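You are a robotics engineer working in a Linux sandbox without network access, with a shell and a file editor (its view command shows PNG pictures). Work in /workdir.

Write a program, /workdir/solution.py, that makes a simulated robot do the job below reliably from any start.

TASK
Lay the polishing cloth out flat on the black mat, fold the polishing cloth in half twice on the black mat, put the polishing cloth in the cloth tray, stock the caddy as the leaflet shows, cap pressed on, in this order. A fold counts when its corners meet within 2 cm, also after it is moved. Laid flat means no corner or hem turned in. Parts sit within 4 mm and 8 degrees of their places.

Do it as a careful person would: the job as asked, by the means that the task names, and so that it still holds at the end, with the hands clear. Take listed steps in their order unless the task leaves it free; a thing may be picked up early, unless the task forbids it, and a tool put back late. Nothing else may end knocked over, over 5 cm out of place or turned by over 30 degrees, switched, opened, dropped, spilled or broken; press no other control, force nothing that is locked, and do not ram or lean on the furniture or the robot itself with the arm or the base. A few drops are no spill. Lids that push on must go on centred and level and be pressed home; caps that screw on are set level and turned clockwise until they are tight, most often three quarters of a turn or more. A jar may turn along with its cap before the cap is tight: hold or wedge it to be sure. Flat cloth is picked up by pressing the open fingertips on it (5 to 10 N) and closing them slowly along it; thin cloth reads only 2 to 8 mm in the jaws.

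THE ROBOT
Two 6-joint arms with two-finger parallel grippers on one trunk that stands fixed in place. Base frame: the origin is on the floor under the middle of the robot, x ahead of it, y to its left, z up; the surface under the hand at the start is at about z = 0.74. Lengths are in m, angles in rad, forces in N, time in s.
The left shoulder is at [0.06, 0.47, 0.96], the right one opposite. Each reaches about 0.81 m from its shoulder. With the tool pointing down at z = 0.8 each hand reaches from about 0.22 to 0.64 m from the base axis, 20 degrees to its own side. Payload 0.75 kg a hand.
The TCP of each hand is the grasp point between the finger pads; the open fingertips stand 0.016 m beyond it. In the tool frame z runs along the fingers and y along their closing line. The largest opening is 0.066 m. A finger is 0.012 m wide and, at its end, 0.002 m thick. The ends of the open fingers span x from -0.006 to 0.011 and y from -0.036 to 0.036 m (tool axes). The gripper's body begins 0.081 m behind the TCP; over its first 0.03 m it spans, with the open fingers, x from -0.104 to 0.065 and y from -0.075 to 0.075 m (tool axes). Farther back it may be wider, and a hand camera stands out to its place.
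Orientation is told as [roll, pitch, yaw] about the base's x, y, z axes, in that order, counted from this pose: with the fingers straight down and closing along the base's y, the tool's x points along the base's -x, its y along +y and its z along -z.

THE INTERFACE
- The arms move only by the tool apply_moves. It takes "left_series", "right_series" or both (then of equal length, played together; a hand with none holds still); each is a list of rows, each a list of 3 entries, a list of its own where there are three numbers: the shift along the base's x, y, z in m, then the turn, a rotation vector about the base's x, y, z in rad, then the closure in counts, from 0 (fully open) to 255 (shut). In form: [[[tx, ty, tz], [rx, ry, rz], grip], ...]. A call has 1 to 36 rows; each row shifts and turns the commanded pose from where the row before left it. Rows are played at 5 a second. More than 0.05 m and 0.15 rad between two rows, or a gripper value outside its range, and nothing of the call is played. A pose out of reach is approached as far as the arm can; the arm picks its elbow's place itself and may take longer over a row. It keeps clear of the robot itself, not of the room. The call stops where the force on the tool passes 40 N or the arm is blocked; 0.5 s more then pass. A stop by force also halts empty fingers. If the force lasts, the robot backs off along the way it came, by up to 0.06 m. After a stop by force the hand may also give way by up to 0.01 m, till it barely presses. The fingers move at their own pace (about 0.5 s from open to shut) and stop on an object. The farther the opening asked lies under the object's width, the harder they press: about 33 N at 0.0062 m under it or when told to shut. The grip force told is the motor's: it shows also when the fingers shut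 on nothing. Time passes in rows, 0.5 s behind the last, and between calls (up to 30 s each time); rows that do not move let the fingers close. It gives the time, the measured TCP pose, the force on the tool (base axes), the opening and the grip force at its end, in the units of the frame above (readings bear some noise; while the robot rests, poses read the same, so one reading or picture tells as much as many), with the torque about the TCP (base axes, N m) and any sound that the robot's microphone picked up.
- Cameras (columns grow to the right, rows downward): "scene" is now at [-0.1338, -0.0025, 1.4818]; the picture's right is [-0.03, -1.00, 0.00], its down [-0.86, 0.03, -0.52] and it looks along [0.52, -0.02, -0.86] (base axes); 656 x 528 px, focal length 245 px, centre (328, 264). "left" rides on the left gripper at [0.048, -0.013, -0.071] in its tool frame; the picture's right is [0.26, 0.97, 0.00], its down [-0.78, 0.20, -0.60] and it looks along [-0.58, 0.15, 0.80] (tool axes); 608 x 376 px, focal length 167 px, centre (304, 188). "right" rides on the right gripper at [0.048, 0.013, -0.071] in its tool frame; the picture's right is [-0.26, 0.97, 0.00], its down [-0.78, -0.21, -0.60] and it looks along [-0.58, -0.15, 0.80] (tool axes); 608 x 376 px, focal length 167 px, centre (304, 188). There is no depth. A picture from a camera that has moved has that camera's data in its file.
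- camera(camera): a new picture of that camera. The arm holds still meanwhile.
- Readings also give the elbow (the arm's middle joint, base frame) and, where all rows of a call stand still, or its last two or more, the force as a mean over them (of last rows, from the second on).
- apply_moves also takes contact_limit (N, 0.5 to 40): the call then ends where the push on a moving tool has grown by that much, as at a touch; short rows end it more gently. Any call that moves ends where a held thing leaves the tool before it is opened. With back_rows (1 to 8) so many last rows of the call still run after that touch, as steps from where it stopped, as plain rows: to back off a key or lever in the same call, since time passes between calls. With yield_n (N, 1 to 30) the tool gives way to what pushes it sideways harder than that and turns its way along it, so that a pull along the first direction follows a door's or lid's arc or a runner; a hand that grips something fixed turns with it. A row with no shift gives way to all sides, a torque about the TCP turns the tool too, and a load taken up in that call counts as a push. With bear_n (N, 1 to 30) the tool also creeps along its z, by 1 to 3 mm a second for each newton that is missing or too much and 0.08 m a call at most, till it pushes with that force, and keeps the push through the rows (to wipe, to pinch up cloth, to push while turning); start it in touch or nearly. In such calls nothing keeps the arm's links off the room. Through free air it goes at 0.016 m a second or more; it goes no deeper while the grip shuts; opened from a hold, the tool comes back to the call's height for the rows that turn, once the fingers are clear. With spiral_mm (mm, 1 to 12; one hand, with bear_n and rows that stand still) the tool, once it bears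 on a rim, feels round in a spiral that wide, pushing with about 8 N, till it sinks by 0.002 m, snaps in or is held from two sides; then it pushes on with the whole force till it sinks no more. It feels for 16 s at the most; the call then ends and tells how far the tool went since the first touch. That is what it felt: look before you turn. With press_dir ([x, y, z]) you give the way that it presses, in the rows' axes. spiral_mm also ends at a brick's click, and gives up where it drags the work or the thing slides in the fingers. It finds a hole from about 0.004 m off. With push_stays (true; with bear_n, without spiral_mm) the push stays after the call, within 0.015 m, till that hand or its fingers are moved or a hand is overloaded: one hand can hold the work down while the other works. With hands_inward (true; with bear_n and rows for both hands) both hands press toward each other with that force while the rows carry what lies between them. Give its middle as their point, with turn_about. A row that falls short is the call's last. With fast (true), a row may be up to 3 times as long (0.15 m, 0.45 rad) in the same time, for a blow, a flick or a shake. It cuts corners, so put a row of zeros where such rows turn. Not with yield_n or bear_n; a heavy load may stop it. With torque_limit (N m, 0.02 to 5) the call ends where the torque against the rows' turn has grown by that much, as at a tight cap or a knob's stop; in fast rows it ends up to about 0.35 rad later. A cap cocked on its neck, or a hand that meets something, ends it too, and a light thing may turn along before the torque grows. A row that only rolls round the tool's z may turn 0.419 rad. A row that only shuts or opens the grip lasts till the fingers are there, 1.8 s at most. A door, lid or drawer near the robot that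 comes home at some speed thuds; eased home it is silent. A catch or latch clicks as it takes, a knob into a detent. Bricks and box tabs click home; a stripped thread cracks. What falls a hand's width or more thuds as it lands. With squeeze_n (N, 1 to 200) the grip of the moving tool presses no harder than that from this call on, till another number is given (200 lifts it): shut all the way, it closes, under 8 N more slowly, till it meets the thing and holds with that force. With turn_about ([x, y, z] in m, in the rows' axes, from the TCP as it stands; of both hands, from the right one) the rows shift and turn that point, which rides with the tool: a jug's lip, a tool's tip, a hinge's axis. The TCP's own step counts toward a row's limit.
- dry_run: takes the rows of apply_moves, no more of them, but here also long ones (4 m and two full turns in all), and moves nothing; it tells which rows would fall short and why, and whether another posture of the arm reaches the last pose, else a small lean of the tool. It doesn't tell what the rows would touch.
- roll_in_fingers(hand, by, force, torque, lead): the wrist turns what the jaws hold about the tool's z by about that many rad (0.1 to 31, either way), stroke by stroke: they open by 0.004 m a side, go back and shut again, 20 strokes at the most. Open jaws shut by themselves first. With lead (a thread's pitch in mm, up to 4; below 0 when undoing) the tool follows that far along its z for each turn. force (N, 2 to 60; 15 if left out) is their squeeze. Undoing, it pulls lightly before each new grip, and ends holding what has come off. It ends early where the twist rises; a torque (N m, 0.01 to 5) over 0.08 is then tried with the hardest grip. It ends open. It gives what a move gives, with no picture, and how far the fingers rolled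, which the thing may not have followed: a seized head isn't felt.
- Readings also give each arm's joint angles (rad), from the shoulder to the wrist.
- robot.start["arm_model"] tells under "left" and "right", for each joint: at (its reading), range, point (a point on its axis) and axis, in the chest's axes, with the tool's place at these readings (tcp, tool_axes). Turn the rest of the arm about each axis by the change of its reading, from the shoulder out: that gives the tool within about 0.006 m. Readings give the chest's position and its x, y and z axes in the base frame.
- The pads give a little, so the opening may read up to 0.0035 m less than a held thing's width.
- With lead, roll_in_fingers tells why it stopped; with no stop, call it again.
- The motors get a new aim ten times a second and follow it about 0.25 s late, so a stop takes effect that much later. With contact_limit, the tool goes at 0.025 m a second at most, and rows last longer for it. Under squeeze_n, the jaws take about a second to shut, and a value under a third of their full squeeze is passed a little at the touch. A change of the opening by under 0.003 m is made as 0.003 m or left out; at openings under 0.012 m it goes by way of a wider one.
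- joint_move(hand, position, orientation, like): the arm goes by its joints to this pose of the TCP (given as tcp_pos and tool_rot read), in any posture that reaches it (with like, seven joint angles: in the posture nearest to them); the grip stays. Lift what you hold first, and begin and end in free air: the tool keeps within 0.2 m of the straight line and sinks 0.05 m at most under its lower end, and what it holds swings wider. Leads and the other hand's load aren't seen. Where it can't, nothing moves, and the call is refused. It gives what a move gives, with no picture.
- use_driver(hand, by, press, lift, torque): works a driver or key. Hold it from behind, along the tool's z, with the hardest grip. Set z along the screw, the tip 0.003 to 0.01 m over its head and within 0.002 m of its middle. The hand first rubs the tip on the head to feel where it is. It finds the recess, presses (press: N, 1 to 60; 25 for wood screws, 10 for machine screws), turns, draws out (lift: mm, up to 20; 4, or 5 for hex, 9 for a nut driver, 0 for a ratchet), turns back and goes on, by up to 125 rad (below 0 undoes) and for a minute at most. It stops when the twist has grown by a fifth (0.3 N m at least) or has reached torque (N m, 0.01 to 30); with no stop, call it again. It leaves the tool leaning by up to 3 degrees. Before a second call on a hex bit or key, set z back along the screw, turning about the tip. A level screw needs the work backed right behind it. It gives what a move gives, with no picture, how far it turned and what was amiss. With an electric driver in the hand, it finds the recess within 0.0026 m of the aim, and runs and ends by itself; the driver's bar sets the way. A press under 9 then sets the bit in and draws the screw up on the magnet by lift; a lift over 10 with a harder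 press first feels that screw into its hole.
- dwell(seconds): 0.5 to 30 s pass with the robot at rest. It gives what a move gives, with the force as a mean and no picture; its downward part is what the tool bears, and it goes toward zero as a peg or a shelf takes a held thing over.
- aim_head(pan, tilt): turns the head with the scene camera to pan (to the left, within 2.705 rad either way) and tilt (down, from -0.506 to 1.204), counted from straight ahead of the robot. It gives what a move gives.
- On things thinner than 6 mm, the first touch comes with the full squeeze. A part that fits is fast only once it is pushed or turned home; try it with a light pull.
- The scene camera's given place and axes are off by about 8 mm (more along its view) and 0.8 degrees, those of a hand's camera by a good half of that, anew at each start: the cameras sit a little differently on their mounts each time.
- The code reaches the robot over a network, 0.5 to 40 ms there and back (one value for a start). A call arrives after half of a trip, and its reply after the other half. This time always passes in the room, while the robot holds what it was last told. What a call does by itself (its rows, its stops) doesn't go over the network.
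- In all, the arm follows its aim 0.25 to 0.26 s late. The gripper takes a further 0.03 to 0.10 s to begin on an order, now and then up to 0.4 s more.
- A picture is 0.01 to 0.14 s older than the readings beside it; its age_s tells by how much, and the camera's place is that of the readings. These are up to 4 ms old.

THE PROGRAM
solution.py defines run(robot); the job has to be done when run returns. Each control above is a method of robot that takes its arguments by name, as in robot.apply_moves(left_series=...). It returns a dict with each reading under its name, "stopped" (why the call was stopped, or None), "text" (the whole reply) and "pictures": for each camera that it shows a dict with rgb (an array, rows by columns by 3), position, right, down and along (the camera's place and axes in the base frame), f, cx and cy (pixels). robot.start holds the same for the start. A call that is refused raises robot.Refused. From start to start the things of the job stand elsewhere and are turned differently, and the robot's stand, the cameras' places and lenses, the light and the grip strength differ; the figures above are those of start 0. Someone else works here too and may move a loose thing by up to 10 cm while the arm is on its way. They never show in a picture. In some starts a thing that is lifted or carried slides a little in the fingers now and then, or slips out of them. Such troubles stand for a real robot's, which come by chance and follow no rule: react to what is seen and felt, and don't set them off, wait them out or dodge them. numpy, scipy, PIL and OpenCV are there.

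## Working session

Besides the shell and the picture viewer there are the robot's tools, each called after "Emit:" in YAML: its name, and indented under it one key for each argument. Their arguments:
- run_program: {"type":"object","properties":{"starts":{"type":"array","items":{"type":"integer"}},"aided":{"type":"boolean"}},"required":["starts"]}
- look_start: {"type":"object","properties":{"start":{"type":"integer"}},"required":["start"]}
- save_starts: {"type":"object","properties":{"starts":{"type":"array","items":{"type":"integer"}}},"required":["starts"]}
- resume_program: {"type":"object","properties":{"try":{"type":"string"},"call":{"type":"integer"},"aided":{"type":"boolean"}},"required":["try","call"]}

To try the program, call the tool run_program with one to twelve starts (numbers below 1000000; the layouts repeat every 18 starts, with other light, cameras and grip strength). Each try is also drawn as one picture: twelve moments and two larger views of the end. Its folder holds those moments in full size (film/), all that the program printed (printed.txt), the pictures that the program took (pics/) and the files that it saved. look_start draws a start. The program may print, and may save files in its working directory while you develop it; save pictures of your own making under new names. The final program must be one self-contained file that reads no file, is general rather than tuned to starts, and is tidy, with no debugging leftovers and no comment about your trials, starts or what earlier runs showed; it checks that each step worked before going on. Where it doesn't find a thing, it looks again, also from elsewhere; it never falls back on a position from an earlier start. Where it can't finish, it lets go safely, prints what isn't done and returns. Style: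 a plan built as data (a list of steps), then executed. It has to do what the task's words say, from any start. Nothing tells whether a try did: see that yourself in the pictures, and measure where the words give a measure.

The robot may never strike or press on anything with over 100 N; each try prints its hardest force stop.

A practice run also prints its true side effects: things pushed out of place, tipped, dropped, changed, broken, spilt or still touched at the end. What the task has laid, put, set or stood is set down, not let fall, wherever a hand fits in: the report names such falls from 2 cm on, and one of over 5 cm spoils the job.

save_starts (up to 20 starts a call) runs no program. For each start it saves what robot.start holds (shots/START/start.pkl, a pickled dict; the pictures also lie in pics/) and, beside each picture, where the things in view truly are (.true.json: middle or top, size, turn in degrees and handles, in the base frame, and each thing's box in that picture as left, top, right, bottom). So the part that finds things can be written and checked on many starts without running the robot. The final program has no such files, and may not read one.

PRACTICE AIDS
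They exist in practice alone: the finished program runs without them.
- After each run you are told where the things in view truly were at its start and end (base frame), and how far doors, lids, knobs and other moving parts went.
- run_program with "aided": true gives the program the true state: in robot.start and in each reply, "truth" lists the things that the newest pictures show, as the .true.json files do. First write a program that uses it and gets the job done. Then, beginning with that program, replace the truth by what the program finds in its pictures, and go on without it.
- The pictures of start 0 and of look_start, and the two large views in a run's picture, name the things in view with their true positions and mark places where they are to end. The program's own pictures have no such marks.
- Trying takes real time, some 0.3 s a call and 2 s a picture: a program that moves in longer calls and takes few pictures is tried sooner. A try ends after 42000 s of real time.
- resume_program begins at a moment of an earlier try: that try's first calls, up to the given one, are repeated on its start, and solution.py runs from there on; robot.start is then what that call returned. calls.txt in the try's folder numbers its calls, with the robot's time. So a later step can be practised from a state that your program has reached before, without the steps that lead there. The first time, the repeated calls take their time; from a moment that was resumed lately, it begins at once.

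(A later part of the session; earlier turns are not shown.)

```bash
cd /workdir; cat dev/src/20_calib.py dev/src/25_survey.py dev/src/70_run.py
```

```text
# ---------------------------------------------------------------- cameras

TABLE_GREEN = np.array([66.0, 100.0, 64.0], np.float32)


class View:
    """A picture with the true place of its camera."""

    def __init__(self, rig, arm, picture):
        self.rig, self.arm = rig, arm
        self.rgb = np.asarray(picture["rgb"])
        self.balanced = balance(self.rgb)
        self.f, self.centre = picture["f"], np.array([picture["cx"], picture["cy"]]) - 0.5
        self.given = np.asarray(picture["position"], float), picture_axes(picture)
        if arm:
            axes = self.given[1] @ arm.mount[1].T
            self.joints = arm.refine(arm.joints, self.given[0] - axes @ arm.mount[0], axes)
            self.width = arm.width
        self.place, self.axes = self.pose()

    def pose(self, error=None):
        if self.arm:
            return self.arm.camera_pose(self.joints, error)
        e = self.rig.scene_error if error is None else error
        return self.given[0] + e[:3], turn(e[3:]) @ self.given[1]

    def pixels(self, points):
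        c = (np.asarray(points) - self.place) @ self.axes
        return self.centre + self.f * c[..., :2] / np.maximum(c[..., 2:], 1e-3)

    def rays(self, pixels):
        c = (np.asarray(pixels, float) - self.centre) / self.f
        return np.concatenate([c, np.ones_like(c[..., :1])], -1) @ self.axes.T

    def on_level(self, pixels, z):
        d = self.rays(pixels)
        return self.place + d * (z - self.place[2]) / np.minimum(d[..., 2:], -1e-3)

    def colours(self, points):
        pixels = self.pixels(points)
        return np.stack([sample(self.balanced[..., k], pixels) for k in range(3)], -1)

    def shows(self, pixels, margin=2):
        size = np.array(self.rgb.shape[1::-1])
        return ((pixels >= margin) & (pixels < size - 1 - margin)).all(-1)


def sample(image, pixels):
    return ndimage.map_coordinates(image, [pixels[..., 1], pixels[..., 0]], order=1, mode="nearest")


def edge_points(channel, strength, blur=1.0):
    """Places of steepest rise, finer than a pixel, with the way of the rise."""
    smooth = cv2.GaussianBlur(channel.astype(np.float32), (0, 0), blur)
    slope = np.dstack([cv2.Sobel(smooth, cv2.CV_32F, 1, 0), cv2.Sobel(smooth, cv2.CV_32F, 0, 1)]) / 8
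    size = np.linalg.norm(slope, axis=2)
    v, u = np.nonzero(size[4:-4, 4:-4] > strength)
    v, u = v + 4, u + 4
    points, normals, peak = np.c_[u, v].astype(float), slope[v, u] / size[v, u, None], size[v, u]
    before, after = sample(size, points - normals), sample(size, points + normals)
    points += normals * (0.5 * (before - after) / np.minimum(before - 2 * peak + after, -1e-6))[:, None]
    keep = (peak > before) & (peak >= after)
    return points[keep], normals[keep]


def colours_at(rgb, pixels):
    smooth = cv2.GaussianBlur(rgb.astype(np.float32), (0, 0), 0.8)
    return np.stack([sample(smooth[..., k], pixels) for k in range(3)], -1)


def is_green(c):
    return (c[..., 1] > 1.22 * c[..., 0]) & (c[..., 1] > 1.15 * c[..., 2])


def balance(rgb):
    """The picture freed of its colour cast and some grain, by the green of the table."""
    smooth = cv2.GaussianBlur(rgb.astype(np.float32), (0, 0), 0.45)
    green = smooth[is_green(smooth) & (smooth[..., 1] > 45)]
    return smooth * (TABLE_GREEN / np.median(green, 0) if len(green) > 2000 else 1.0)


def table_outline(view, hidden=None):
    """Where the green top ends: pixels, the way into the green, and whether it meets the mat."""
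    rgb = view.rgb.astype(np.float32)
    points, normals = edge_points(rgb[..., 1] - rgb[..., 0], 3.0)
    inner, outer = colours_at(rgb, points + 3 * normals), colours_at(rgb, points - 3 * normals)
    keep = is_green(inner) & (outer[:, 1] < 1.15 * outer[:, 0])
    if hidden is not None:
        keep &= sample(hidden.astype(np.float32), points) < 0.5
    dark = (outer.max(1) < 0.95 * inner[:, 1]) & (outer[:, 2] > 0.72 * outer[:, 0])
    return points[keep], normals[keep], dark[keep]


class Room:
    """The mat and the table's edges: x, y, yaw of the mat; near, far, right, left, yaw of the top."""

    def __init__(self, numbers):
        self.numbers = np.array(numbers, float)
        x, y, self.mat_yaw, self.near, self.far, self.right, self.left, yaw = self.numbers
        self.mat = np.array([x, y, MAT_TOP])
        square = np.array([[-1, -1, 0], [1, -1, 0], [1, 1, 0], [-1, 1, 0]]) * MAT_SIDE / 2
        self.mat_corners = self.mat + square @ rot_z(self.mat_yaw).T
        self.top_corners = np.array([[self.near, self.right, TABLE], [self.near, self.left, TABLE],
                                     [self.far, self.left, TABLE], [self.far, self.right, TABLE]]) @ rot_z(yaw).T

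    def edges(self):
        rings = self.mat_corners, self.top_corners
        return np.concatenate(rings), np.concatenate([np.roll(r, -1, 0) for r in rings])

    def mat_margin(self, points):
        """How far inside the mat's edge the points lie."""
        local = (np.asarray(points)[..., :2] - self.mat[:2]) @ rot_z(self.mat_yaw)[:2, :2]
        return MAT_SIDE / 2 - np.abs(local).max(-1)


def edge_planes(room, pose):
    """The room's edges as the camera sees them: both ends, and the plane through them."""
    a, b = ((ends - pose[0]) @ pose[1] for ends in room.edges())
    planes = np.cross(a, b)
    return a, b, planes / np.hypot(planes[:, 0], planes[:, 1])[:, None]


def match_edges(view, outline, room, pose, gate):
    """Pairs outline points with the room's edges: their rays, the edges' numbers, their weights."""
    points, normals, dark = outline
    rays = np.c_[points - view.centre, np.full(len(points), view.f)]
    a, b, planes = edge_planes(room, pose)
    fits = ((rays @ np.cross(planes, a).T > 0) & (rays @ np.cross(b, planes).T > 0)
            & (normals @ planes[:, :2].T > 0.95))
    fits[:, :4] &= dark[:, None]
    miss = np.where(fits, np.abs(rays @ planes.T), np.inf)
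    keep = miss.min(1) < gate
    edge, miss = miss.argmin(1)[keep], miss.min(1)[keep]
    crowd = np.maximum(np.bincount(edge, minlength=8)[edge] / 40, 1)
    return rays[keep], edge, 1 / np.sqrt(crowd * (1 + (3 * miss / gate) ** 2))


def rough_room(view):
    """First idea of the mat and the table from the head's picture."""
    points, normals, dark = table_outline(view)
    places = view.on_level(points, TABLE)
    ways = view.on_level(points + normals, TABLE) - places
    ways /= np.linalg.norm(ways, axis=1, keepdims=True)

    def line(axis, sign, chosen):
        values = places[chosen & (sign * ways[:, axis] > 0.8) & (np.abs(places).max(1) < 1.5), axis]
        if len(values) < 20:
            raise Failed("the table's edges are not in view")
        return values[np.argmax([(np.abs(values - v) < 0.012).sum() for v in values])]

    every = np.ones(len(points), bool)
    near, right, left = line(0, 1, places[:, 0] < 0.4), line(1, 1, ~dark), line(1, -1, places[:, 1] > 0.3)
    far = line(0, -1, every & (places[:, 0] > 0.8))
    rim = dark & (places[:, 0] > near + 0.012) & (places[:, 1] > right + 0.03) & (places[:, 1] < left - 0.03)
    best = None
    for yaw in np.radians(np.arange(-44, 46, 2)):
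        local, local_ways = places[rim] @ rot_z(yaw), ways[rim] @ rot_z(yaw)
        middle, votes = np.zeros(3), 0
        for axis in (0, 1):
            along = np.abs(local_ways[:, axis]) > 0.9
            guesses = local[along, axis] - np.sign(local_ways[along, axis]) * MAT_SIDE / 2
            if len(guesses):
                support = (np.abs(guesses[:, None] - guesses) < 0.005).sum(1)
                middle[axis], votes = guesses[support.argmax()], votes + support.max()
        if best is None or votes > best[0]:
            best = votes, rot_z(yaw) @ middle, yaw
    if best[0] < 80:
        raise Failed("the mat is not in view")
    return Room([best[1][0], best[1][1], best[2], near, far, right, left, 0.0])


def adjust(rig, room, views, outlines, gates):
    """Fits the cameras' and arms' errors and the room to the edges in all the pictures."""
    spans = {None: slice(8, 14), rig.left: slice(14, 31), rig.right: slice(31, 48)}
    state = np.r_[room.numbers, rig.scene_error, rig.left.error, rig.right.error]
    prior = np.r_[room.numbers, np.zeros(40)]
    spread = np.r_[[0.05] * 8, [0.008] * 3, [0.014] * 3, ARM_ERROR_SPREAD, ARM_ERROR_SPREAD]
    for gate in gates:
        normal, pull = np.diag(spread ** -2.0), (prior - state) / spread ** 2
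        found = {}
        for view, outline in zip(views, outlines):
            span = spans[view.arm]
            rays, edge, weight = match_edges(view, outline, Room(state[:8]), view.pose(state[span]), gate)
            weight = weight * min(1.0, 4 / gate)

            def miss(s):
                return weight * np.einsum("ij,ij->i", rays, edge_planes(Room(s[:8]), view.pose(s[span]))[2][edge])

            now, free = miss(state), np.r_[0:8, span]
            slope = np.stack([(miss(state + d) - now) / 1e-6 for d in 1e-6 * np.eye(48)[free]], 1)
            normal[np.ix_(free, free)] += slope.T @ slope
            pull[free] -= slope.T @ now
            found.setdefault(view.arm, []).append(len(edge) / max(len(outline[0]), 1))
        state = state + np.linalg.solve(normal, pull)
    rig.scene_error, rig.left.error, rig.right.error = (state[span] for span in spans.values())
    for view in views:
        view.place, view.axes = view.pose()
    return Room(state[:8]), {arm: float(np.mean(shares)) for arm, shares in found.items()}


def finger_shadow(views):
    """Pixels that are dark in all of a hand's pictures."""
    brightest = np.max([cv2.blur(view.rgb[..., 1], (3, 3)) for view in views], 0)
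    return cv2.dilate((brightest < 0.45 * np.percentile(brightest, 75)).astype(np.uint8), np.ones((7, 7))) > 0


# ---------------------------------------------------------------- the job's state

CLEAR_HEIGHT = TABLE + 0.15
# For the left hand, mirrored for the right: x, y, z, yaw from outward, lean, spin.
SURVEY_POSES = (
    (0.36, 0.16, 0.98, -0.1, -0.25, 0.0),
    (0.33, 0.15, 0.93, -0.2, 0.35, 1.0),
    (0.44, 0.13, 0.93, 0.5, 0.10, 2.1),
    (0.53, 0.17, 0.95, -0.7, 0.30, 0.6),
    (0.55, 0.30, 0.94, 0.1, 0.00, -0.9),
    (0.47, 0.20, 0.92, -0.1, 0.45, -2.1),
    (0.38, 0.33, 0.95, -0.8, 0.20, -0.3),
    (0.30, 0.22, 0.96, 0.6, 0.15, -0.7),
)


class Job:
    """The rig and what is known of the room and the things."""

    def __init__(self, robot):
        self.rig = Rig(robot)
        self.room = self.tray = self.caddy = self.caddy_home = self.leaflet = None
        self.parts, self.stocked = {}, []
        self.cap_pressed = False
        self.fold_heading = 0.0

    def rest_pose(self, arm):
        return np.array([0.2, arm.side * 0.44, 1.03]), tool_axes(-arm.side * 0.2)

    def off_wall(self, pose):
        """The pose, moved so far from the side wall that the hand can turn."""
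        return np.maximum(pose[0], [-np.inf, self.room.right + 0.17, -np.inf]) if self.room else pose[0], pose[1]

    def lift(self, *arms):
        """Takes the fingertips straight up, above all that stands on the table, and away from the wall."""
        low = [arm for arm in arms if arm.tip[2] < CLEAR_HEIGHT - 0.018]
        if not low:
            return
        try:
            high = {arm: arm.within_reach(at_height(arm.tip, CLEAR_HEIGHT), arm.pose[1]) for arm in low}
            self.rig.follow({arm: [pose, self.off_wall(pose)] for arm, pose in high.items()}, 0.035)
        except Failed:
            self.rig.nudge({arm: (CLEAR_HEIGHT - arm.tip[2]) * UP for arm in low}, rows=6)

    def approach(self, arm, pose):
        """Brings an empty hand over the table, and straight down to a pose."""
        above = arm.within_reach(at_height(pose[0], max(pose[0][2], CLEAR_HEIGHT + 0.01)), pose[1], np.zeros(3))
        self.park(*(other for other in self.rig.arms.values() if other is not arm))
        self.lift(arm)
        self.rig.swing({arm: self.off_wall(above)})
        if self.rig.follow({arm: [above, pose]}):
            raise Failed("a hand struck something")

    def look_from(self, arm, pose):
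        self.approach(arm, pose)
        self.rig.call("dwell", seconds=0.5)
        return self.rig.look(arm)

    def park(self, *arms):
        """Takes the hands out of the head's view of the table."""
        arms = arms or self.rig.arms.values()
        away = [arm for arm in arms if np.linalg.norm(arm.place - self.rest_pose(arm)[0]) > 0.04]
        if away:
            self.lift(*away)
            self.rig.swing({arm: self.rest_pose(arm) for arm in away})

    def overview(self):
        self.park()
        return self.rig.look()

    def seek(self, find):
        """Looks for a thing with the head and, where the head does not see it, with the hands."""
        for view in itertools.chain([self.overview()], lookout_views(self)):
            with suppress(Failed):
                return find(view, self.room)
        return find(self.overview(), self.room)

    def find_tray(self, view):
        """Looks for the tray; where the cloth hides its outline, it is where it was last seen."""
        try:
            self.tray = find_tray(view, self.room)
        except Failed:
            self.tray = self.tray or self.seek(find_tray)
        return self.tray


def survey(job):
    """Calibrates cameras and arms on the edges of the mat and the table."""
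    rig = job.rig
    rig.call("aim_head", pan=0.0, tilt=0.95)
    scene = job.overview()
    room = rough_room(scene)
    room, _ = adjust(rig, room, [scene], [table_outline(scene)], (10, 6, 4))
    taken = {arm: [] for arm in rig.arms.values()}
    for x, y, z, yaw, lean, spin in SURVEY_POSES:
        goals = {}
        for arm in taken:
            place = np.array([x, arm.side * y, z])
            axes = tool_axes(arm.outward(place) + arm.side * yaw, lean) @ rot_z(arm.side * spin)
            goals[arm] = place, axes
        rig.swing(goals)
        rig.call("dwell", seconds=0.5)
        for arm, views in taken.items():
            views.append(rig.look(arm))
    views, outlines = [scene], [table_outline(scene)]
    for own in taken.values():
        hidden = finger_shadow(own)
        views += own
        outlines += [table_outline(view, hidden) for view in own]
    job.room, shares = adjust(rig, room, views, outlines, (30, 25, 20, 14, 10, 6, 4, 3, 2, 2, 1.5))
    if min(shares.values()) < 0.25:
        raise Failed("the pictures of the mat and the table do not agree")




# ---------------------------------------------------------------- the plan

# A picture unlike all that is expected may also leave the arithmetic without an answer.
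TROUBLES = Failed, ValueError, IndexError


@dataclass(frozen=True)
class Step:
    """What is done and by which function; how often it may fail; the step that the work is then
    taken up at, if not this one; and the step without which it cannot be done."""
    name: str
    action: Callable
    tries: int = 2
    back_to: str = None
    needs: str = "measure the table"


PLAN = [
    Step("measure the table", survey, needs=None),
    Step("take the caddy off the cloth", free_cloth, 3),
    Step("lay the cloth out flat", lay_flat),
    Step("make room for folding", make_room, 3, needs="lay the cloth out flat"),
    Step("fold the cloth in half", fold_once, 4, "lay the cloth out flat", "lay the cloth out flat"),
    Step("turn the halved cloth", turn_strip, 3, "lay the cloth out flat", "fold the cloth in half"),
    Step("fold the cloth in half again", fold_again, 3, "lay the cloth out flat", "turn the halved cloth"),
    Step("put the cloth in the tray", put_in_tray, 3, needs="fold the cloth in half again"),
    Step("put the caddy back", put_caddy_back, 3),
    Step("put the dropper bottle in the caddy", partial(stock, kind=BOTTLE), 1),
    Step("press the cap on", partial(stock, kind=CAP), 1, needs="put the dropper bottle in the caddy"),
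    Step("put the dust blower in the caddy", partial(stock, kind=BLOWER), 1),
    Step("put the swab tube in the caddy", partial(stock, kind=TUBE), 1),
    Step("stand the dust blower upright", right_blower, 1, needs="put the dust blower in the caddy"),
]


def clear_hands(job):
    """Lets go of the cloth, and takes both hands away from the table."""
    for action in (let_cloth_go, Job.park):
        try:
            action(job)
        except TROUBLES as trouble:
            print(f"While clearing the hands, {trouble}.")


def execute(job, plan):
    """Works through the plan; gives the names of the steps that are not done."""
    names = [step.name for step in plan]
    failures, done, index = dict.fromkeys(names, 0), {None}, 0
    while index < len(plan):
        step, index = plan[index], index + 1
        if step.needs not in done:
            continue
        try:
            step.action(job)
            done.add(step.name)
            stage_end(job, step)  # DBG
        except TROUBLES as trouble:
            print(f"Could not {step.name}: {trouble}.")
            stage_end(job, step, trouble)  # DBG
            clear_hands(job)
            failures[step.name] += 1
            if failures[step.name] < step.tries:
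                index = names.index(step.back_to or step.name)
                done -= set(names[index:])
    return [name for name in names if name not in done]


def run(robot):
    job = Job(robot)
    undone = execute(job, PLAN)
    clear_hands(job)
    print("Not done: " + "; ".join(undone) + "." if undone else "All done.")
```

```bash
cd /workdir; cat dev/src/30_see.py dev/src/40_cloth.py
```

```text
# ---------------------------------------------------------------- seeing the things

TRAY_SIDE = 0.22
TRAY_FLOOR = TABLE + 0.004
TRAY_RIM = TABLE + 0.024


class Plan:
    """A picture redrawn as seen from above, on one level."""

    def __init__(self, view, z, low, high, step=0.001):
        self.low, self.step, self.z = np.asarray(low, float)[:2], step, z
        xs, ys = (np.arange(low[k], high[k], step) for k in (0, 1))
        self.places = np.dstack(np.meshgrid(xs, ys, [z], indexing="ij"))
        pixels = view.pixels(self.places).astype(np.float32)
        seen = view.shows(pixels) & ((self.places - view.place) @ view.axes[:, 2] > 0.01)
        self.rgb, self.balanced = (cv2.remap(image, pixels, None, cv2.INTER_CUBIC).astype(np.float32) * seen[..., None]
                                   for image in (view.rgb, view.balanced))

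    def outline(self, mask):
        contours, _ = cv2.findContours(mask.astype(np.uint8), cv2.RETR_EXTERNAL, cv2.CHAIN_APPROX_NONE)
        contour = max(contours, key=cv2.contourArea)[:, 0, ::-1]
        return np.c_[self.low + self.step * contour, np.full(len(contour), self.z)]

    def at(self, image, points):
        cells = (np.asarray(points)[..., :2] - self.low) / self.step
        return ndimage.map_coordinates(image.astype(np.float32), np.moveaxis(cells, -1, 0), order=1)


def table_plan(view, room, z, step=0.001):
    return Plan(view, z, (room.near - 0.01, room.right), (room.far - 0.12, room.left + 0.08), step)


def blobs(mask, least):
    """The mask's connected parts of at least `least` pixels, largest first."""
    count, labels, stats, _ = cv2.connectedComponentsWithStats(mask.astype(np.uint8))
    order = sorted(range(1, count), key=lambda k: -stats[k, 4])
    return [labels == k for k in order if stats[k, 4] >= least]


def is_yellow(c):
    r, g, b = c[..., 0], c[..., 1], c[..., 2]
    return (g > 0.64 * r) & (g < 1.08 * r) & (b < 0.47 * g) & (r > 40)


def is_pale(c):
    r, g, b = c[..., 0], c[..., 1], c[..., 2]
    return (b > 0.52 * r) & (b < 0.97 * r) & (g > 0.76 * r) & (g < 1.16 * r) & (r > 85)


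def box_around(points):
    """The least rectangle round level points: middle, yaw of its first side, and sides."""
    (x, y), sides, angle = cv2.minAreaRect((points[:, :2] * 1000).astype(np.float32))
    return np.array([x / 1000, y / 1000, points[0, 2]]), np.radians(angle), np.array(sides) / 1000


@dataclass
class Tip:
    """A corner of the cloth's outline, the ways of its two edges, and how unlike a hem's corner it is."""
    place: np.ndarray
    ways: list
    doubt: float


class Cloth:
    """The cloth's outline from above. Its corners run near left, near right, far right, far left;
    each lags behind a corner of the box round the outline, and a hem runs from it to the next."""

    def __init__(self, view, room, z=MAT_TOP + 0.001):
        self.plan = plan = table_plan(view, room, z)
        parts = blobs(is_yellow(plan.rgb), 4000)
        if not parts:
            raise Failed("the cloth is not in view")
        tint = np.minimum(plan.rgb[..., 0], plan.rgb[..., 1]) - plan.rgb[..., 2]
        rim = cv2.dilate(parts[0].astype(np.uint8), np.ones((5, 5))) > 0
        core = cv2.erode(parts[0].astype(np.uint8), np.ones((7, 7))) > 0
        self.mask = ndimage.binary_fill_holes(blobs(core | rim & (tint > 0.48 * np.median(tint[parts[0]])), 1)[0])
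        self.outline = plan.outline(self.mask)
        self.area = self.mask.sum() * plan.step ** 2
        self.middle = plan.places[self.mask].mean(0)
        self.centre, yaw, sides = box_around(self.outline)
        quarter = int(np.round(yaw / (np.pi / 2)))
        self.yaw, self.sides = yaw - quarter * np.pi / 2, np.roll(sides, quarter)
        self.ahead, self.leftward = heading(self.yaw), heading(self.yaw + np.pi / 2)
        normals = quarters(self.yaw) * np.tile(self.sides, 2)[:, None] / 2
        box = self.centre + normals + np.roll(normals, 1, 0)
        self.depth = ndimage.distance_transform_edt(self.mask) * plan.step
        if self.area < min(OPEN_AREA, 0.85 * sides.prod()):
            self.yaw = room.mat_yaw
        diagonals = quarters(self.yaw) + np.roll(quarters(self.yaw), 1, 0)
        self.corners = np.array([self.outline[np.argmax(self.outline @ d)] + 0.001 * d for d in diagonals])
        self.hems = np.linalg.norm(np.roll(self.corners, -1, 0) - self.corners, axis=1)
        self.lags = np.linalg.norm(box - self.corners, axis=1)

    @property
    def is_flat(self):
        """All four corners are out, and no hem is turned in."""
        edges = np.roll(self.corners, -1, 0) - self.corners
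        inside = np.abs(np.cross(self.outline[:, None] - self.corners, edges)[..., 2] / self.hems).min(1)
        square = [tip.place for tip in self.tips() if tip.doubt < 1.6]
        return (self.hems.min() > 0.285 and self.area > 0.086 and inside.max() < 0.016
                and all(any(apart(corner, place) < 0.01 for place in square) for corner in self.corners))

    def tips(self):
        """Points of the outline that look like a corner of the hem."""
        smooth = ndimage.gaussian_filter1d(self.outline, 1.5, axis=0, mode="wrap")
        run = np.r_[0.0, np.cumsum(np.linalg.norm(np.diff(smooth, axis=0), axis=1))]
        ring = np.stack([np.interp(np.arange(0.0, run[-1], 0.001), run, c) for c in smooth.T], 1)
        back, on = np.roll(ring, 24, 0) - ring, np.roll(ring, -24, 0) - ring
        sense = np.sign(np.cross(ring, np.roll(ring, -1, 0))[:, 2].sum())
        angles = np.arctan2(sense * np.cross(on, back)[:, 2], (on * back).sum(1)) % (2 * np.pi)
        tips = []
        for k in np.nonzero((angles == ndimage.minimum_filter1d(angles, 41, mode="wrap")) & (angles < 2.25))[0]:
            legs = [ring[(k + side * np.arange(7, 38)) % len(ring)] for side in (-1, 1)]
            ways = [unit(leg[-8:].mean(0) - leg[:8].mean(0)) for leg in legs]
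            bent = sum(np.std(np.cross(leg, way)[:, 2]) for leg, way in zip(legs, ways))
            doubt = abs(np.arccos(np.clip(ways[0] @ ways[1], -1, 1)) - np.pi / 2) / 0.35 + bent / 0.002
            tips.append(Tip(ring[k] - 0.002 * unit(ways[0] + ways[1]), ways, doubt))
        return tips

    def free_mat(self, room, beyond=0.0):
        """For each place of the plan, how far it is from the mat's edge and from other things."""
        plan = self.plan
        inside = room.mat_margin(plan.places) > 0
        bare = inside & ~ndimage.binary_dilation(self.mask, iterations=5)
        bright = plan.rgb.max(-1)
        things = ndimage.binary_opening(bare & (bright > 1.9 * np.percentile(bright[bare], 30)), iterations=3)
        things |= ndimage.binary_opening(~inside & ~self.mask & is_pale(plan.balanced), iterations=3)
        return ndimage.distance_transform_edt((room.mat_margin(plan.places) > -beyond) & ~things) * plan.step

    def rim(self, start, way):
        """Where a line from a point in the cloth leaves it."""
        line = start + np.arange(0.0, 0.45, 0.001)[:, None] * way
        return line[np.nonzero(self.plan.at(self.mask, line) > 0.5)[0].max(initial=0)]


def find_tray(view, room):
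    """The tray's middle on its floor, and its yaw."""
    plan = Plan(view, TRAY_RIM, (room.near - 0.01, room.right + 0.01), (0.7, room.mat[1]), 0.002)
    white = ndimage.binary_fill_holes(ndimage.binary_closing(is_pale(plan.balanced), iterations=2))
    for part in blobs(cv2.morphologyEx(white.astype(np.uint8), cv2.MORPH_OPEN, np.ones((21, 21))), 8000):
        middle, yaw, sides = box_around(plan.outline(part))
        if np.abs(sides - TRAY_SIDE).max() < 0.03:
            return at_height(middle, TRAY_FLOOR), (yaw + np.pi / 4) % (np.pi / 2) - np.pi / 4
    raise Failed("the tray is not in view")
# ---------------------------------------------------------------- handling the cloth

CLOTH_SIDE = 0.30
# The near, right, far and left hem are at least so long where they have no ruck.
SMOOTH_HEMS = np.array([0.294, 0.299, 0.294, 0.299])
CLOTH_IN_JAWS = 0.0009
PINCH_OPENING = 0.048
PINCH_FORCE = 8.0
DRAG_REACH = 0.69
STROKE_REACH = 0.71
FRONT = 0.29
OPEN_AREA = 0.07
HALVED_AREA = 0.05
CORNER_SPAN = 0.24
# Way to go and height of the fingertips while the cloth, hanging from a hem, is drawn down on the mat.
LAY_OPEN = ((0.27, 0.32), (0.27, 0.30), (0.285, 0.27), (0.27, 0.245), (0.15, 0.145), (0.005, 0.014))


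@dataclass
class Hold:
    """A pinch: its place, the tool's yaw and lean, and what it costs the arm."""
    arm: Arm
    point: np.ndarray
    yaw: float
    lean: float
    cost: float = 0.0

    def pose(self, height=0.0):
        axes = tool_axes(self.yaw, self.lean)
        return self.point + height * UP - axes @ FINGERTIP, axes


def surface_under(room, point):
    return at_height(point, MAT_TOP if room.mat_margin(point) > -0.02 else TABLE)


def holds_at(arm, point, across, twist=0.0):
    """The ways to pinch at a point with the jaws closing about along `across`, best first."""
    holds = []
    for side, off, lean in itertools.product((-1, 1), np.unique([-twist, -twist / 2, 0.0, twist / 2, twist]),
                                             np.arange(-0.7, 0.75, 0.1)):
        hold = Hold(arm, point, bearing(across) + side * np.pi / 2 + off, lean)
        hold.cost = (max(arm.strain(hold.pose(h)) for h in (0.0, 0.03)) + 2 * abs(lean) + 2 * abs(off)
                     + 0.1 * abs(wrap(hold.yaw - arm.outward(point))))
        if np.isfinite(hold.cost):
            holds.append(hold)
    return sorted(holds, key=lambda hold: hold.cost)


def pinch(rig, holds, opening=PINCH_OPENING):
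    """Presses the open fingertips on the cloth and gathers it between them."""
    for attempt in range(3):
        empty = [hold for hold in holds if attempt == 0 or hold.arm.width < CLOTH_IN_JAWS]
        for hold in empty:
            hold.arm.grip = closure(opening + 0.006 * attempt)
        if attempt == 0:
            rig.swing({h.arm: h.arm.within_reach(h.point + 0.09 * UP, h.pose()[1]) for h in holds})
        else:
            rig.follow({h.arm: [h.pose(0.025)] for h in empty}, 0.008)
        low = {hold.arm: hold.pose(0.007) for hold in empty}
        rig.follow({arm: [pose] for arm, pose in low.items()}, 0.018)
        rig.settle(low, 0.001, 3)
        rig.press(low, PINCH_FORCE + 2 * attempt)
        rig.nudge({arm: 0 * UP for arm in low}, 255, rows=7)
        rig.ease(low)
        if all(hold.arm.width > CLOTH_IN_JAWS for hold in holds):
            return
    rig.open_to([hold.arm for hold in holds], opening)
    raise Failed("the fingers did not pick the cloth up")


def convey(rig, goals, pace):
    """Takes the hands to their poses; the cloth must stay in the jaws."""
    for _ in range(3):
        stopped = rig.follow({arm: [pose] for arm, pose in goals.items()}, pace)
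        if any(arm.width < CLOTH_IN_JAWS / 2 for arm in goals):
            raise Failed("the cloth slipped out of the fingers")
        if not stopped:
            break
        if "left the tool" not in stopped:
            raise Failed("a hand struck something")


def carry(rig, routes, pace=0.018):
    """Takes the fingertips through their places and axes, leaning where the reach asks for it."""
    for station in zip(*routes.values()):
        convey(rig, {arm: arm.within_reach(*pose) for arm, pose in zip(routes, station)}, pace)


def spread(rig, outward):
    """Lets go with the fingertips on the mat, so that they smooth the pinch out."""
    rig.press(outward, 5.0)
    rig.nudge({arm: way * PINCH_OPENING / 2 for arm, way in outward.items()}, closure(PINCH_OPENING), rows=5)
    rig.ease(outward)


def tauten(rig, most):
    """Parts the hands till the cloth between them is taut; gives their span."""
    span = apart(rig.left.tip, rig.right.tip)
    while span < most:
        line = unit(at_height(rig.left.tip - rig.right.tip, 0.0))
        carry(rig, {arm: [(arm.tip + arm.side * 0.004 * line, arm.pose[1])] for arm in rig.arms.values()})
        before, span = span, apart(rig.left.tip, rig.right.tip)
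        if span < before + 0.003 or (rig.right.force - rig.left.force) @ line > 2 * 6.0:
            break
    return span


def best_place(cloth, room, yaw):
    """Where on the mat the open cloth has most room."""
    free = cloth.free_mat(room)
    side = np.linspace(-1, 1, 31)
    border = np.r_[[(a, b, 0) for a in side for b in (-1, 1)], [(a, b, 0) for a in (-1, 1) for b in side]]
    border = border @ rot_z(yaw).T * CLOTH_SIDE / 2
    steps = np.arange(-0.06, 0.061, 0.005)
    places = room.mat + np.array([(x, y, 0.0) for x in steps for y in steps])
    clear = cloth.plan.at(free, places[:, None] + border).min(1)
    liked = room.mat + [-0.03, 0.0, 0.0]
    return places[np.argmax(np.minimum(clear, 0.03) - 0.1 * np.linalg.norm(places - liked, axis=1))]


def drag(job, cloth, goal):
    """Draws the cloth by its leading hem, raised so that it clears the mat's edge."""
    rig, room = job.rig, job.room
    way = max(quarters(room.mat_yaw), key=lambda n: n @ (goal - cloth.middle))
    normal = max(quarters(cloth.yaw), key=lambda n: n @ way)
    point = surface_under(room, cloth.rim(cloth.middle, way) - 0.02 * normal)
    length = (goal - point) @ way + (0.0 if cloth.area > OPEN_AREA else CLOTH_SIDE / 2)
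    options = []
    for arm in rig.arms.values():
        steps = [s for s in np.linspace(0, max(length, 0.05), 41) if apart(point + s * way, arm.shoulder) < DRAG_REACH]
        for hold in holds_at(arm, point, np.cross(UP, normal), 0.3)[:1] if steps else ():
            options.append((max(steps) - 0.02 * hold.cost, max(steps), hold))
    if not options:
        raise Failed("the cloth is out of reach")
    _, length, hold = max(options, key=lambda option: option[0])
    pinch(rig, [hold], 0.045)
    axes = tool_axes(hold.yaw)
    carry(rig, {hold.arm: [(at_height(point + share * length * way, MAT_TOP + height), axes)
                           for share, height in ((0.15, 0.03), (0.7, 0.03), (1.0, 0.01))]}, 0.02)
    spread(rig, {hold.arm: 0 * UP})


def stroke_routes(lines, turned=0.0):
    """Each hand's poses along its line, turning with the cloth; None where they are out of reach
    or the hands would meet."""
    if any(apart(point, arm.shoulder) > STROKE_REACH for arm, line in lines.items() for point in line):
        return None
    for ends in itertools.product((0.0, 1.3, -1.3), repeat=2):
        stations = {arm: list(zip(line, np.linspace(end - turned, end, len(line))))
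                    for end, (arm, line) in zip(ends, lines.items())}
        if any(abs(yaw) > 0.5 and point[0] < FRONT for own in stations.values() for point, yaw in own):
            continue
        try:
            routes = {arm: [arm.within_reach(point, tool_axes(yaw)) for point, yaw in own]
                      for arm, own in stations.items()}
        except Failed:
            continue
        shapes = [[arm.balls(arm.inverse(*pose), 0.0) for pose in route] for arm, route in routes.items()]
        if min(gap_between(a, b) for a, b in zip(*shapes)) > 0.02:
            return routes
    return None


def corner_strokes(job, cloth, goal):
    """Strokes that take the two corners that lag most toward their places round `goal`."""
    rig, room = job.rig, job.room
    normals = quarters(room.mat_yaw)
    wanted = goal + (normals + np.roll(normals, 1, 0)) * CLOTH_SIDE / 2
    lags = [(wanted - cloth.corners)[[k, (k + 1) % 4]].mean(0) @ normals[k] for k in range(4)]
    partly_off = room.mat_margin(cloth.corners[[0, 3]]).min() < -0.02 and lags[1] > 0.03
    usable = cloth.plan.places[(cloth.depth > 0.011) & (cloth.free_mat(room, 0.02) > 0.028)]
    for k in [1] if partly_off else np.argsort(lags)[::-1][:2]:
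        ends = [k, (k + 1) % 4]
        if not len(usable):
            break
        starts = np.array([at_height(usable[np.linalg.norm(usable - c, axis=1).argmin()], MAT_TOP)
                           for c in cloth.corners[ends]])
        offsets = (starts - cloth.corners[ends]) * [1, 1, 0]
        if np.linalg.norm(offsets, axis=1).max() > 0.08:
            continue
        goals = wanted[ends] + offsets @ rot_z(room.mat_yaw - cloth.yaw).T
        if partly_off:
            goals += min(0.0, (starts[0] - goals[0]) @ normals[2]) * normals[2]
        for share, arms in itertools.product(np.arange(1.0, 0.19, -0.05), itertools.permutations(rig.arms.values())):
            lines = {arm: np.linspace(a, a + share * (b - a), 4) for arm, a, b in zip(arms, starts, goals)}
            if routes := stroke_routes(lines):
                return routes
    return None


def stretch_strokes(job, cloth):
    """Where a ruck shortens a hem: strokes of both hands that draw its ends apart."""
    k = np.argmax(SMOOTH_HEMS - cloth.hems)
    if cloth.hems[k] > SMOOTH_HEMS[k] or cloth.lags.max() > 0.04 or cloth.area < OPEN_AREA:
        return None
    ends = cloth.corners[[k, (k + 1) % 4]]
    along, pull = unit(ends[1] - ends[0]), min(CLOTH_SIDE - cloth.hems[k], 0.035) / 2 + 0.009
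    for inset, arms in itertools.product((0.025, 0.05, 0.075, 0.1), itertools.permutations(job.rig.arms.values())):
        middle = at_height(ends.mean(0) + inset * np.cross(UP, along), MAT_TOP)
        routes = stroke_routes({arm: cloth.rim(middle, way) + np.outer([-0.02, pull - 0.02], way)
                                for arm, way in zip(arms, (along, -along))})
        if routes:
            return routes
    return None


def slide(rig, routes):
    """Presses the fingertips on the cloth and slides it with them."""
    low = {arm: (route[0][0] + 0.008 * UP, route[0][1]) for arm, route in routes.items()}
    rig.follow({arm: [pose] for arm, pose in low.items()}, 0.018)
    rig.settle(low, 0.0015, 2)
    rig.press(routes, 5.0)
    heights = {arm: (arm.place - route[0][0])[2] * UP for arm, route in routes.items()}
    probe(rig, 'pressed')  # DBG
    stopped = rig.follow({arm: [(place + heights[arm], axes) for place, axes in route[1:]]
                          for arm, route in routes.items()}, 0.012, bear_n=3, press_dir=[0, 0, -1])
    for arm in routes:
        arm.push = np.zeros(6)
    if stopped:
        raise Failed("a hand struck something")
    probe(rig, 'slid')  # DBG
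    rig.nudge(dict.fromkeys(routes, 0.025 * UP))


def stroke(rig, routes):
    for arm in routes:
        arm.grip = closure(0.004)
    rig.swing({arm: arm.within_reach(place + axes @ FINGERTIP + 0.08 * UP, axes)
               for arm, ((place, axes), *_) in routes.items()})
    slide(rig, routes)


def swivel(job, cloth, before, after):
    """Slides a halved cloth round, from one heading of its hems to another, and draws it taut."""
    mat, turned = job.room.mat, after - before
    start, goal = at_height(cloth.centre, MAT_TOP), np.array([mat[0] - 0.015, max(mat[1] + 0.02, -0.035), MAT_TOP])
    spokes = np.array([[0.02, 0.12, 0.0], [0.03, -0.11, 0.0]])
    routes = stroke_routes({
        arm: [start + s * (goal - start) + rot_z(before + s * 1.04 * turned) @ spoke * (1 + 0.05 * s)
              for s in np.linspace(0, 1, 10)] for arm, spoke in zip(job.rig.arms.values(), spokes)}, turned)
    if not routes:
        raise Failed("the halved cloth is out of reach")
    stroke(job.rig, routes)


def hang_and_lay(rig, holds, stations):
    """Lifts both pinches till the cloth hangs, draws it taut, and takes it through the stations."""
    middle = (rig.left.tip + rig.right.tip) / 2
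    spokes = [(hold.arm.tip - middle) * [1, 1, 0] for hold in holds]

    def go(route, pace):
        carry(rig, {hold.arm: [(np.array([x, middle[1], MAT_TOP + height]) + spoke, rot_y(-tilt) @ hold.pose()[1])
                               for x, height, tilt in route] for hold, spoke in zip(holds, spokes)}, pace)

    go([(middle[0], stations[0][1], 0.0)], 0.02)
    span = tauten(rig, apart(*spokes) + 0.006)
    spokes = [span / 2 * unit(spoke) for spoke in spokes]
    go(stations[:1], 0.02)
    rig.call("dwell", seconds=1.0)
    probe(rig, 'freed')  # DBG
    go(stations[1:], 0.015)


def shake_out(job, cloth, goal):
    """Hangs the cloth from the sounder of its near and far hems, and lays it down behind that.
    A halved cloth is taken by its hems, which are turned to the far side first."""
    if cloth.sides[1] < CORNER_SPAN < cloth.sides[0]:
        swivel(job, cloth, cloth.yaw + np.pi / 2, 0.0)
        cloth = Cloth(job.overview(), job.room)
    near_is_sounder = cloth.hems[0] - cloth.lags[:2].sum() > cloth.hems[2] - cloth.lags[2:].sum()
    way = -1 if near_is_sounder and cloth.area > HALVED_AREA else 1
    corners, holds = cloth.corners[[0, 1] if way < 0 else [3, 2]], []
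    leftward = unit(corners[0] - corners[1])
    inward = way * np.cross(UP, leftward)
    for arm, corner in zip(job.rig.arms.values(), corners):
        point = cloth.rim(corner - 0.03 * arm.side * leftward + 0.05 * inward, -inward) + 0.018 * inward
        holds += holds_at(arm, surface_under(job.room, point), leftward, 0.2)[:1]
    if len(holds) < 2 or apart(*corners) < CORNER_SPAN:
        raise Failed("the hands cannot take two corners")
    pinch(job.rig, holds, 0.045)
    end = goal[0] + way * (CLOTH_SIDE / 2 - 0.018)
    hang_and_lay(job.rig, holds, [(end - way * to_go, height, 0.0) for to_go, height in LAY_OPEN])
    spread(job.rig, {hold.arm: hold.arm.side * leftward for hold in holds})


def lay_flat(job):
    """Drags and strokes the cloth to its place, stretches it there, and shakes it out where that is in vain."""
    stretches, patience = 2, 5
    for _ in range(20):
        cloth = job.seek(Cloth)
        goal = best_place(cloth, job.room, job.room.mat_yaw)
        in_place = (apart(cloth.centre, goal) < 0.02
                    and cloth.plan.at(cloth.free_mat(job.room), cloth.outline).min() > 0.006)
        patience -= apart(cloth.centre, goal) < 0.1 and not cloth.is_flat
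        stretch = in_place and stretches and stretch_strokes(job, cloth)
        report(job, cloth, in_place)  # DBG
        if in_place and cloth.is_flat and not stretch:
            return
        try:
            if not patience:
                stretches, patience = 3, 5
                note('SHAKE')  # DBG
                shake_out(job, cloth, goal)
            elif stretch:
                stretches -= 1
                stroke(job.rig, stretch)
            elif routes := corner_strokes(job, cloth, goal):
                stroke(job.rig, routes)
            else:
                drag(job, cloth, goal)
        except Failed as trouble:
            print(f"Laying the cloth out again: {trouble}.")
            let_cloth_go(job)
    raise Failed("the cloth does not lie flat")


def let_cloth_go(job):
    """Lowers whatever cloth hangs from the jaws to the mat, and opens them."""
    rig = job.rig
    holding = [arm for arm in rig.arms.values()
               if arm.grip == 255 and arm.width > CLOTH_IN_JAWS / 2 and arm.tip[2] > MAT_TOP + 0.05]
    if holding:
        rig.follow({arm: [arm.within_reach(at_height(arm.tip + [0.05, 0, 0], MAT_TOP + 0.025), arm.pose[1])]
                    for arm in holding}, 0.02)
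    rig.open_to(rig.arms.values(), PINCH_OPENING)
```

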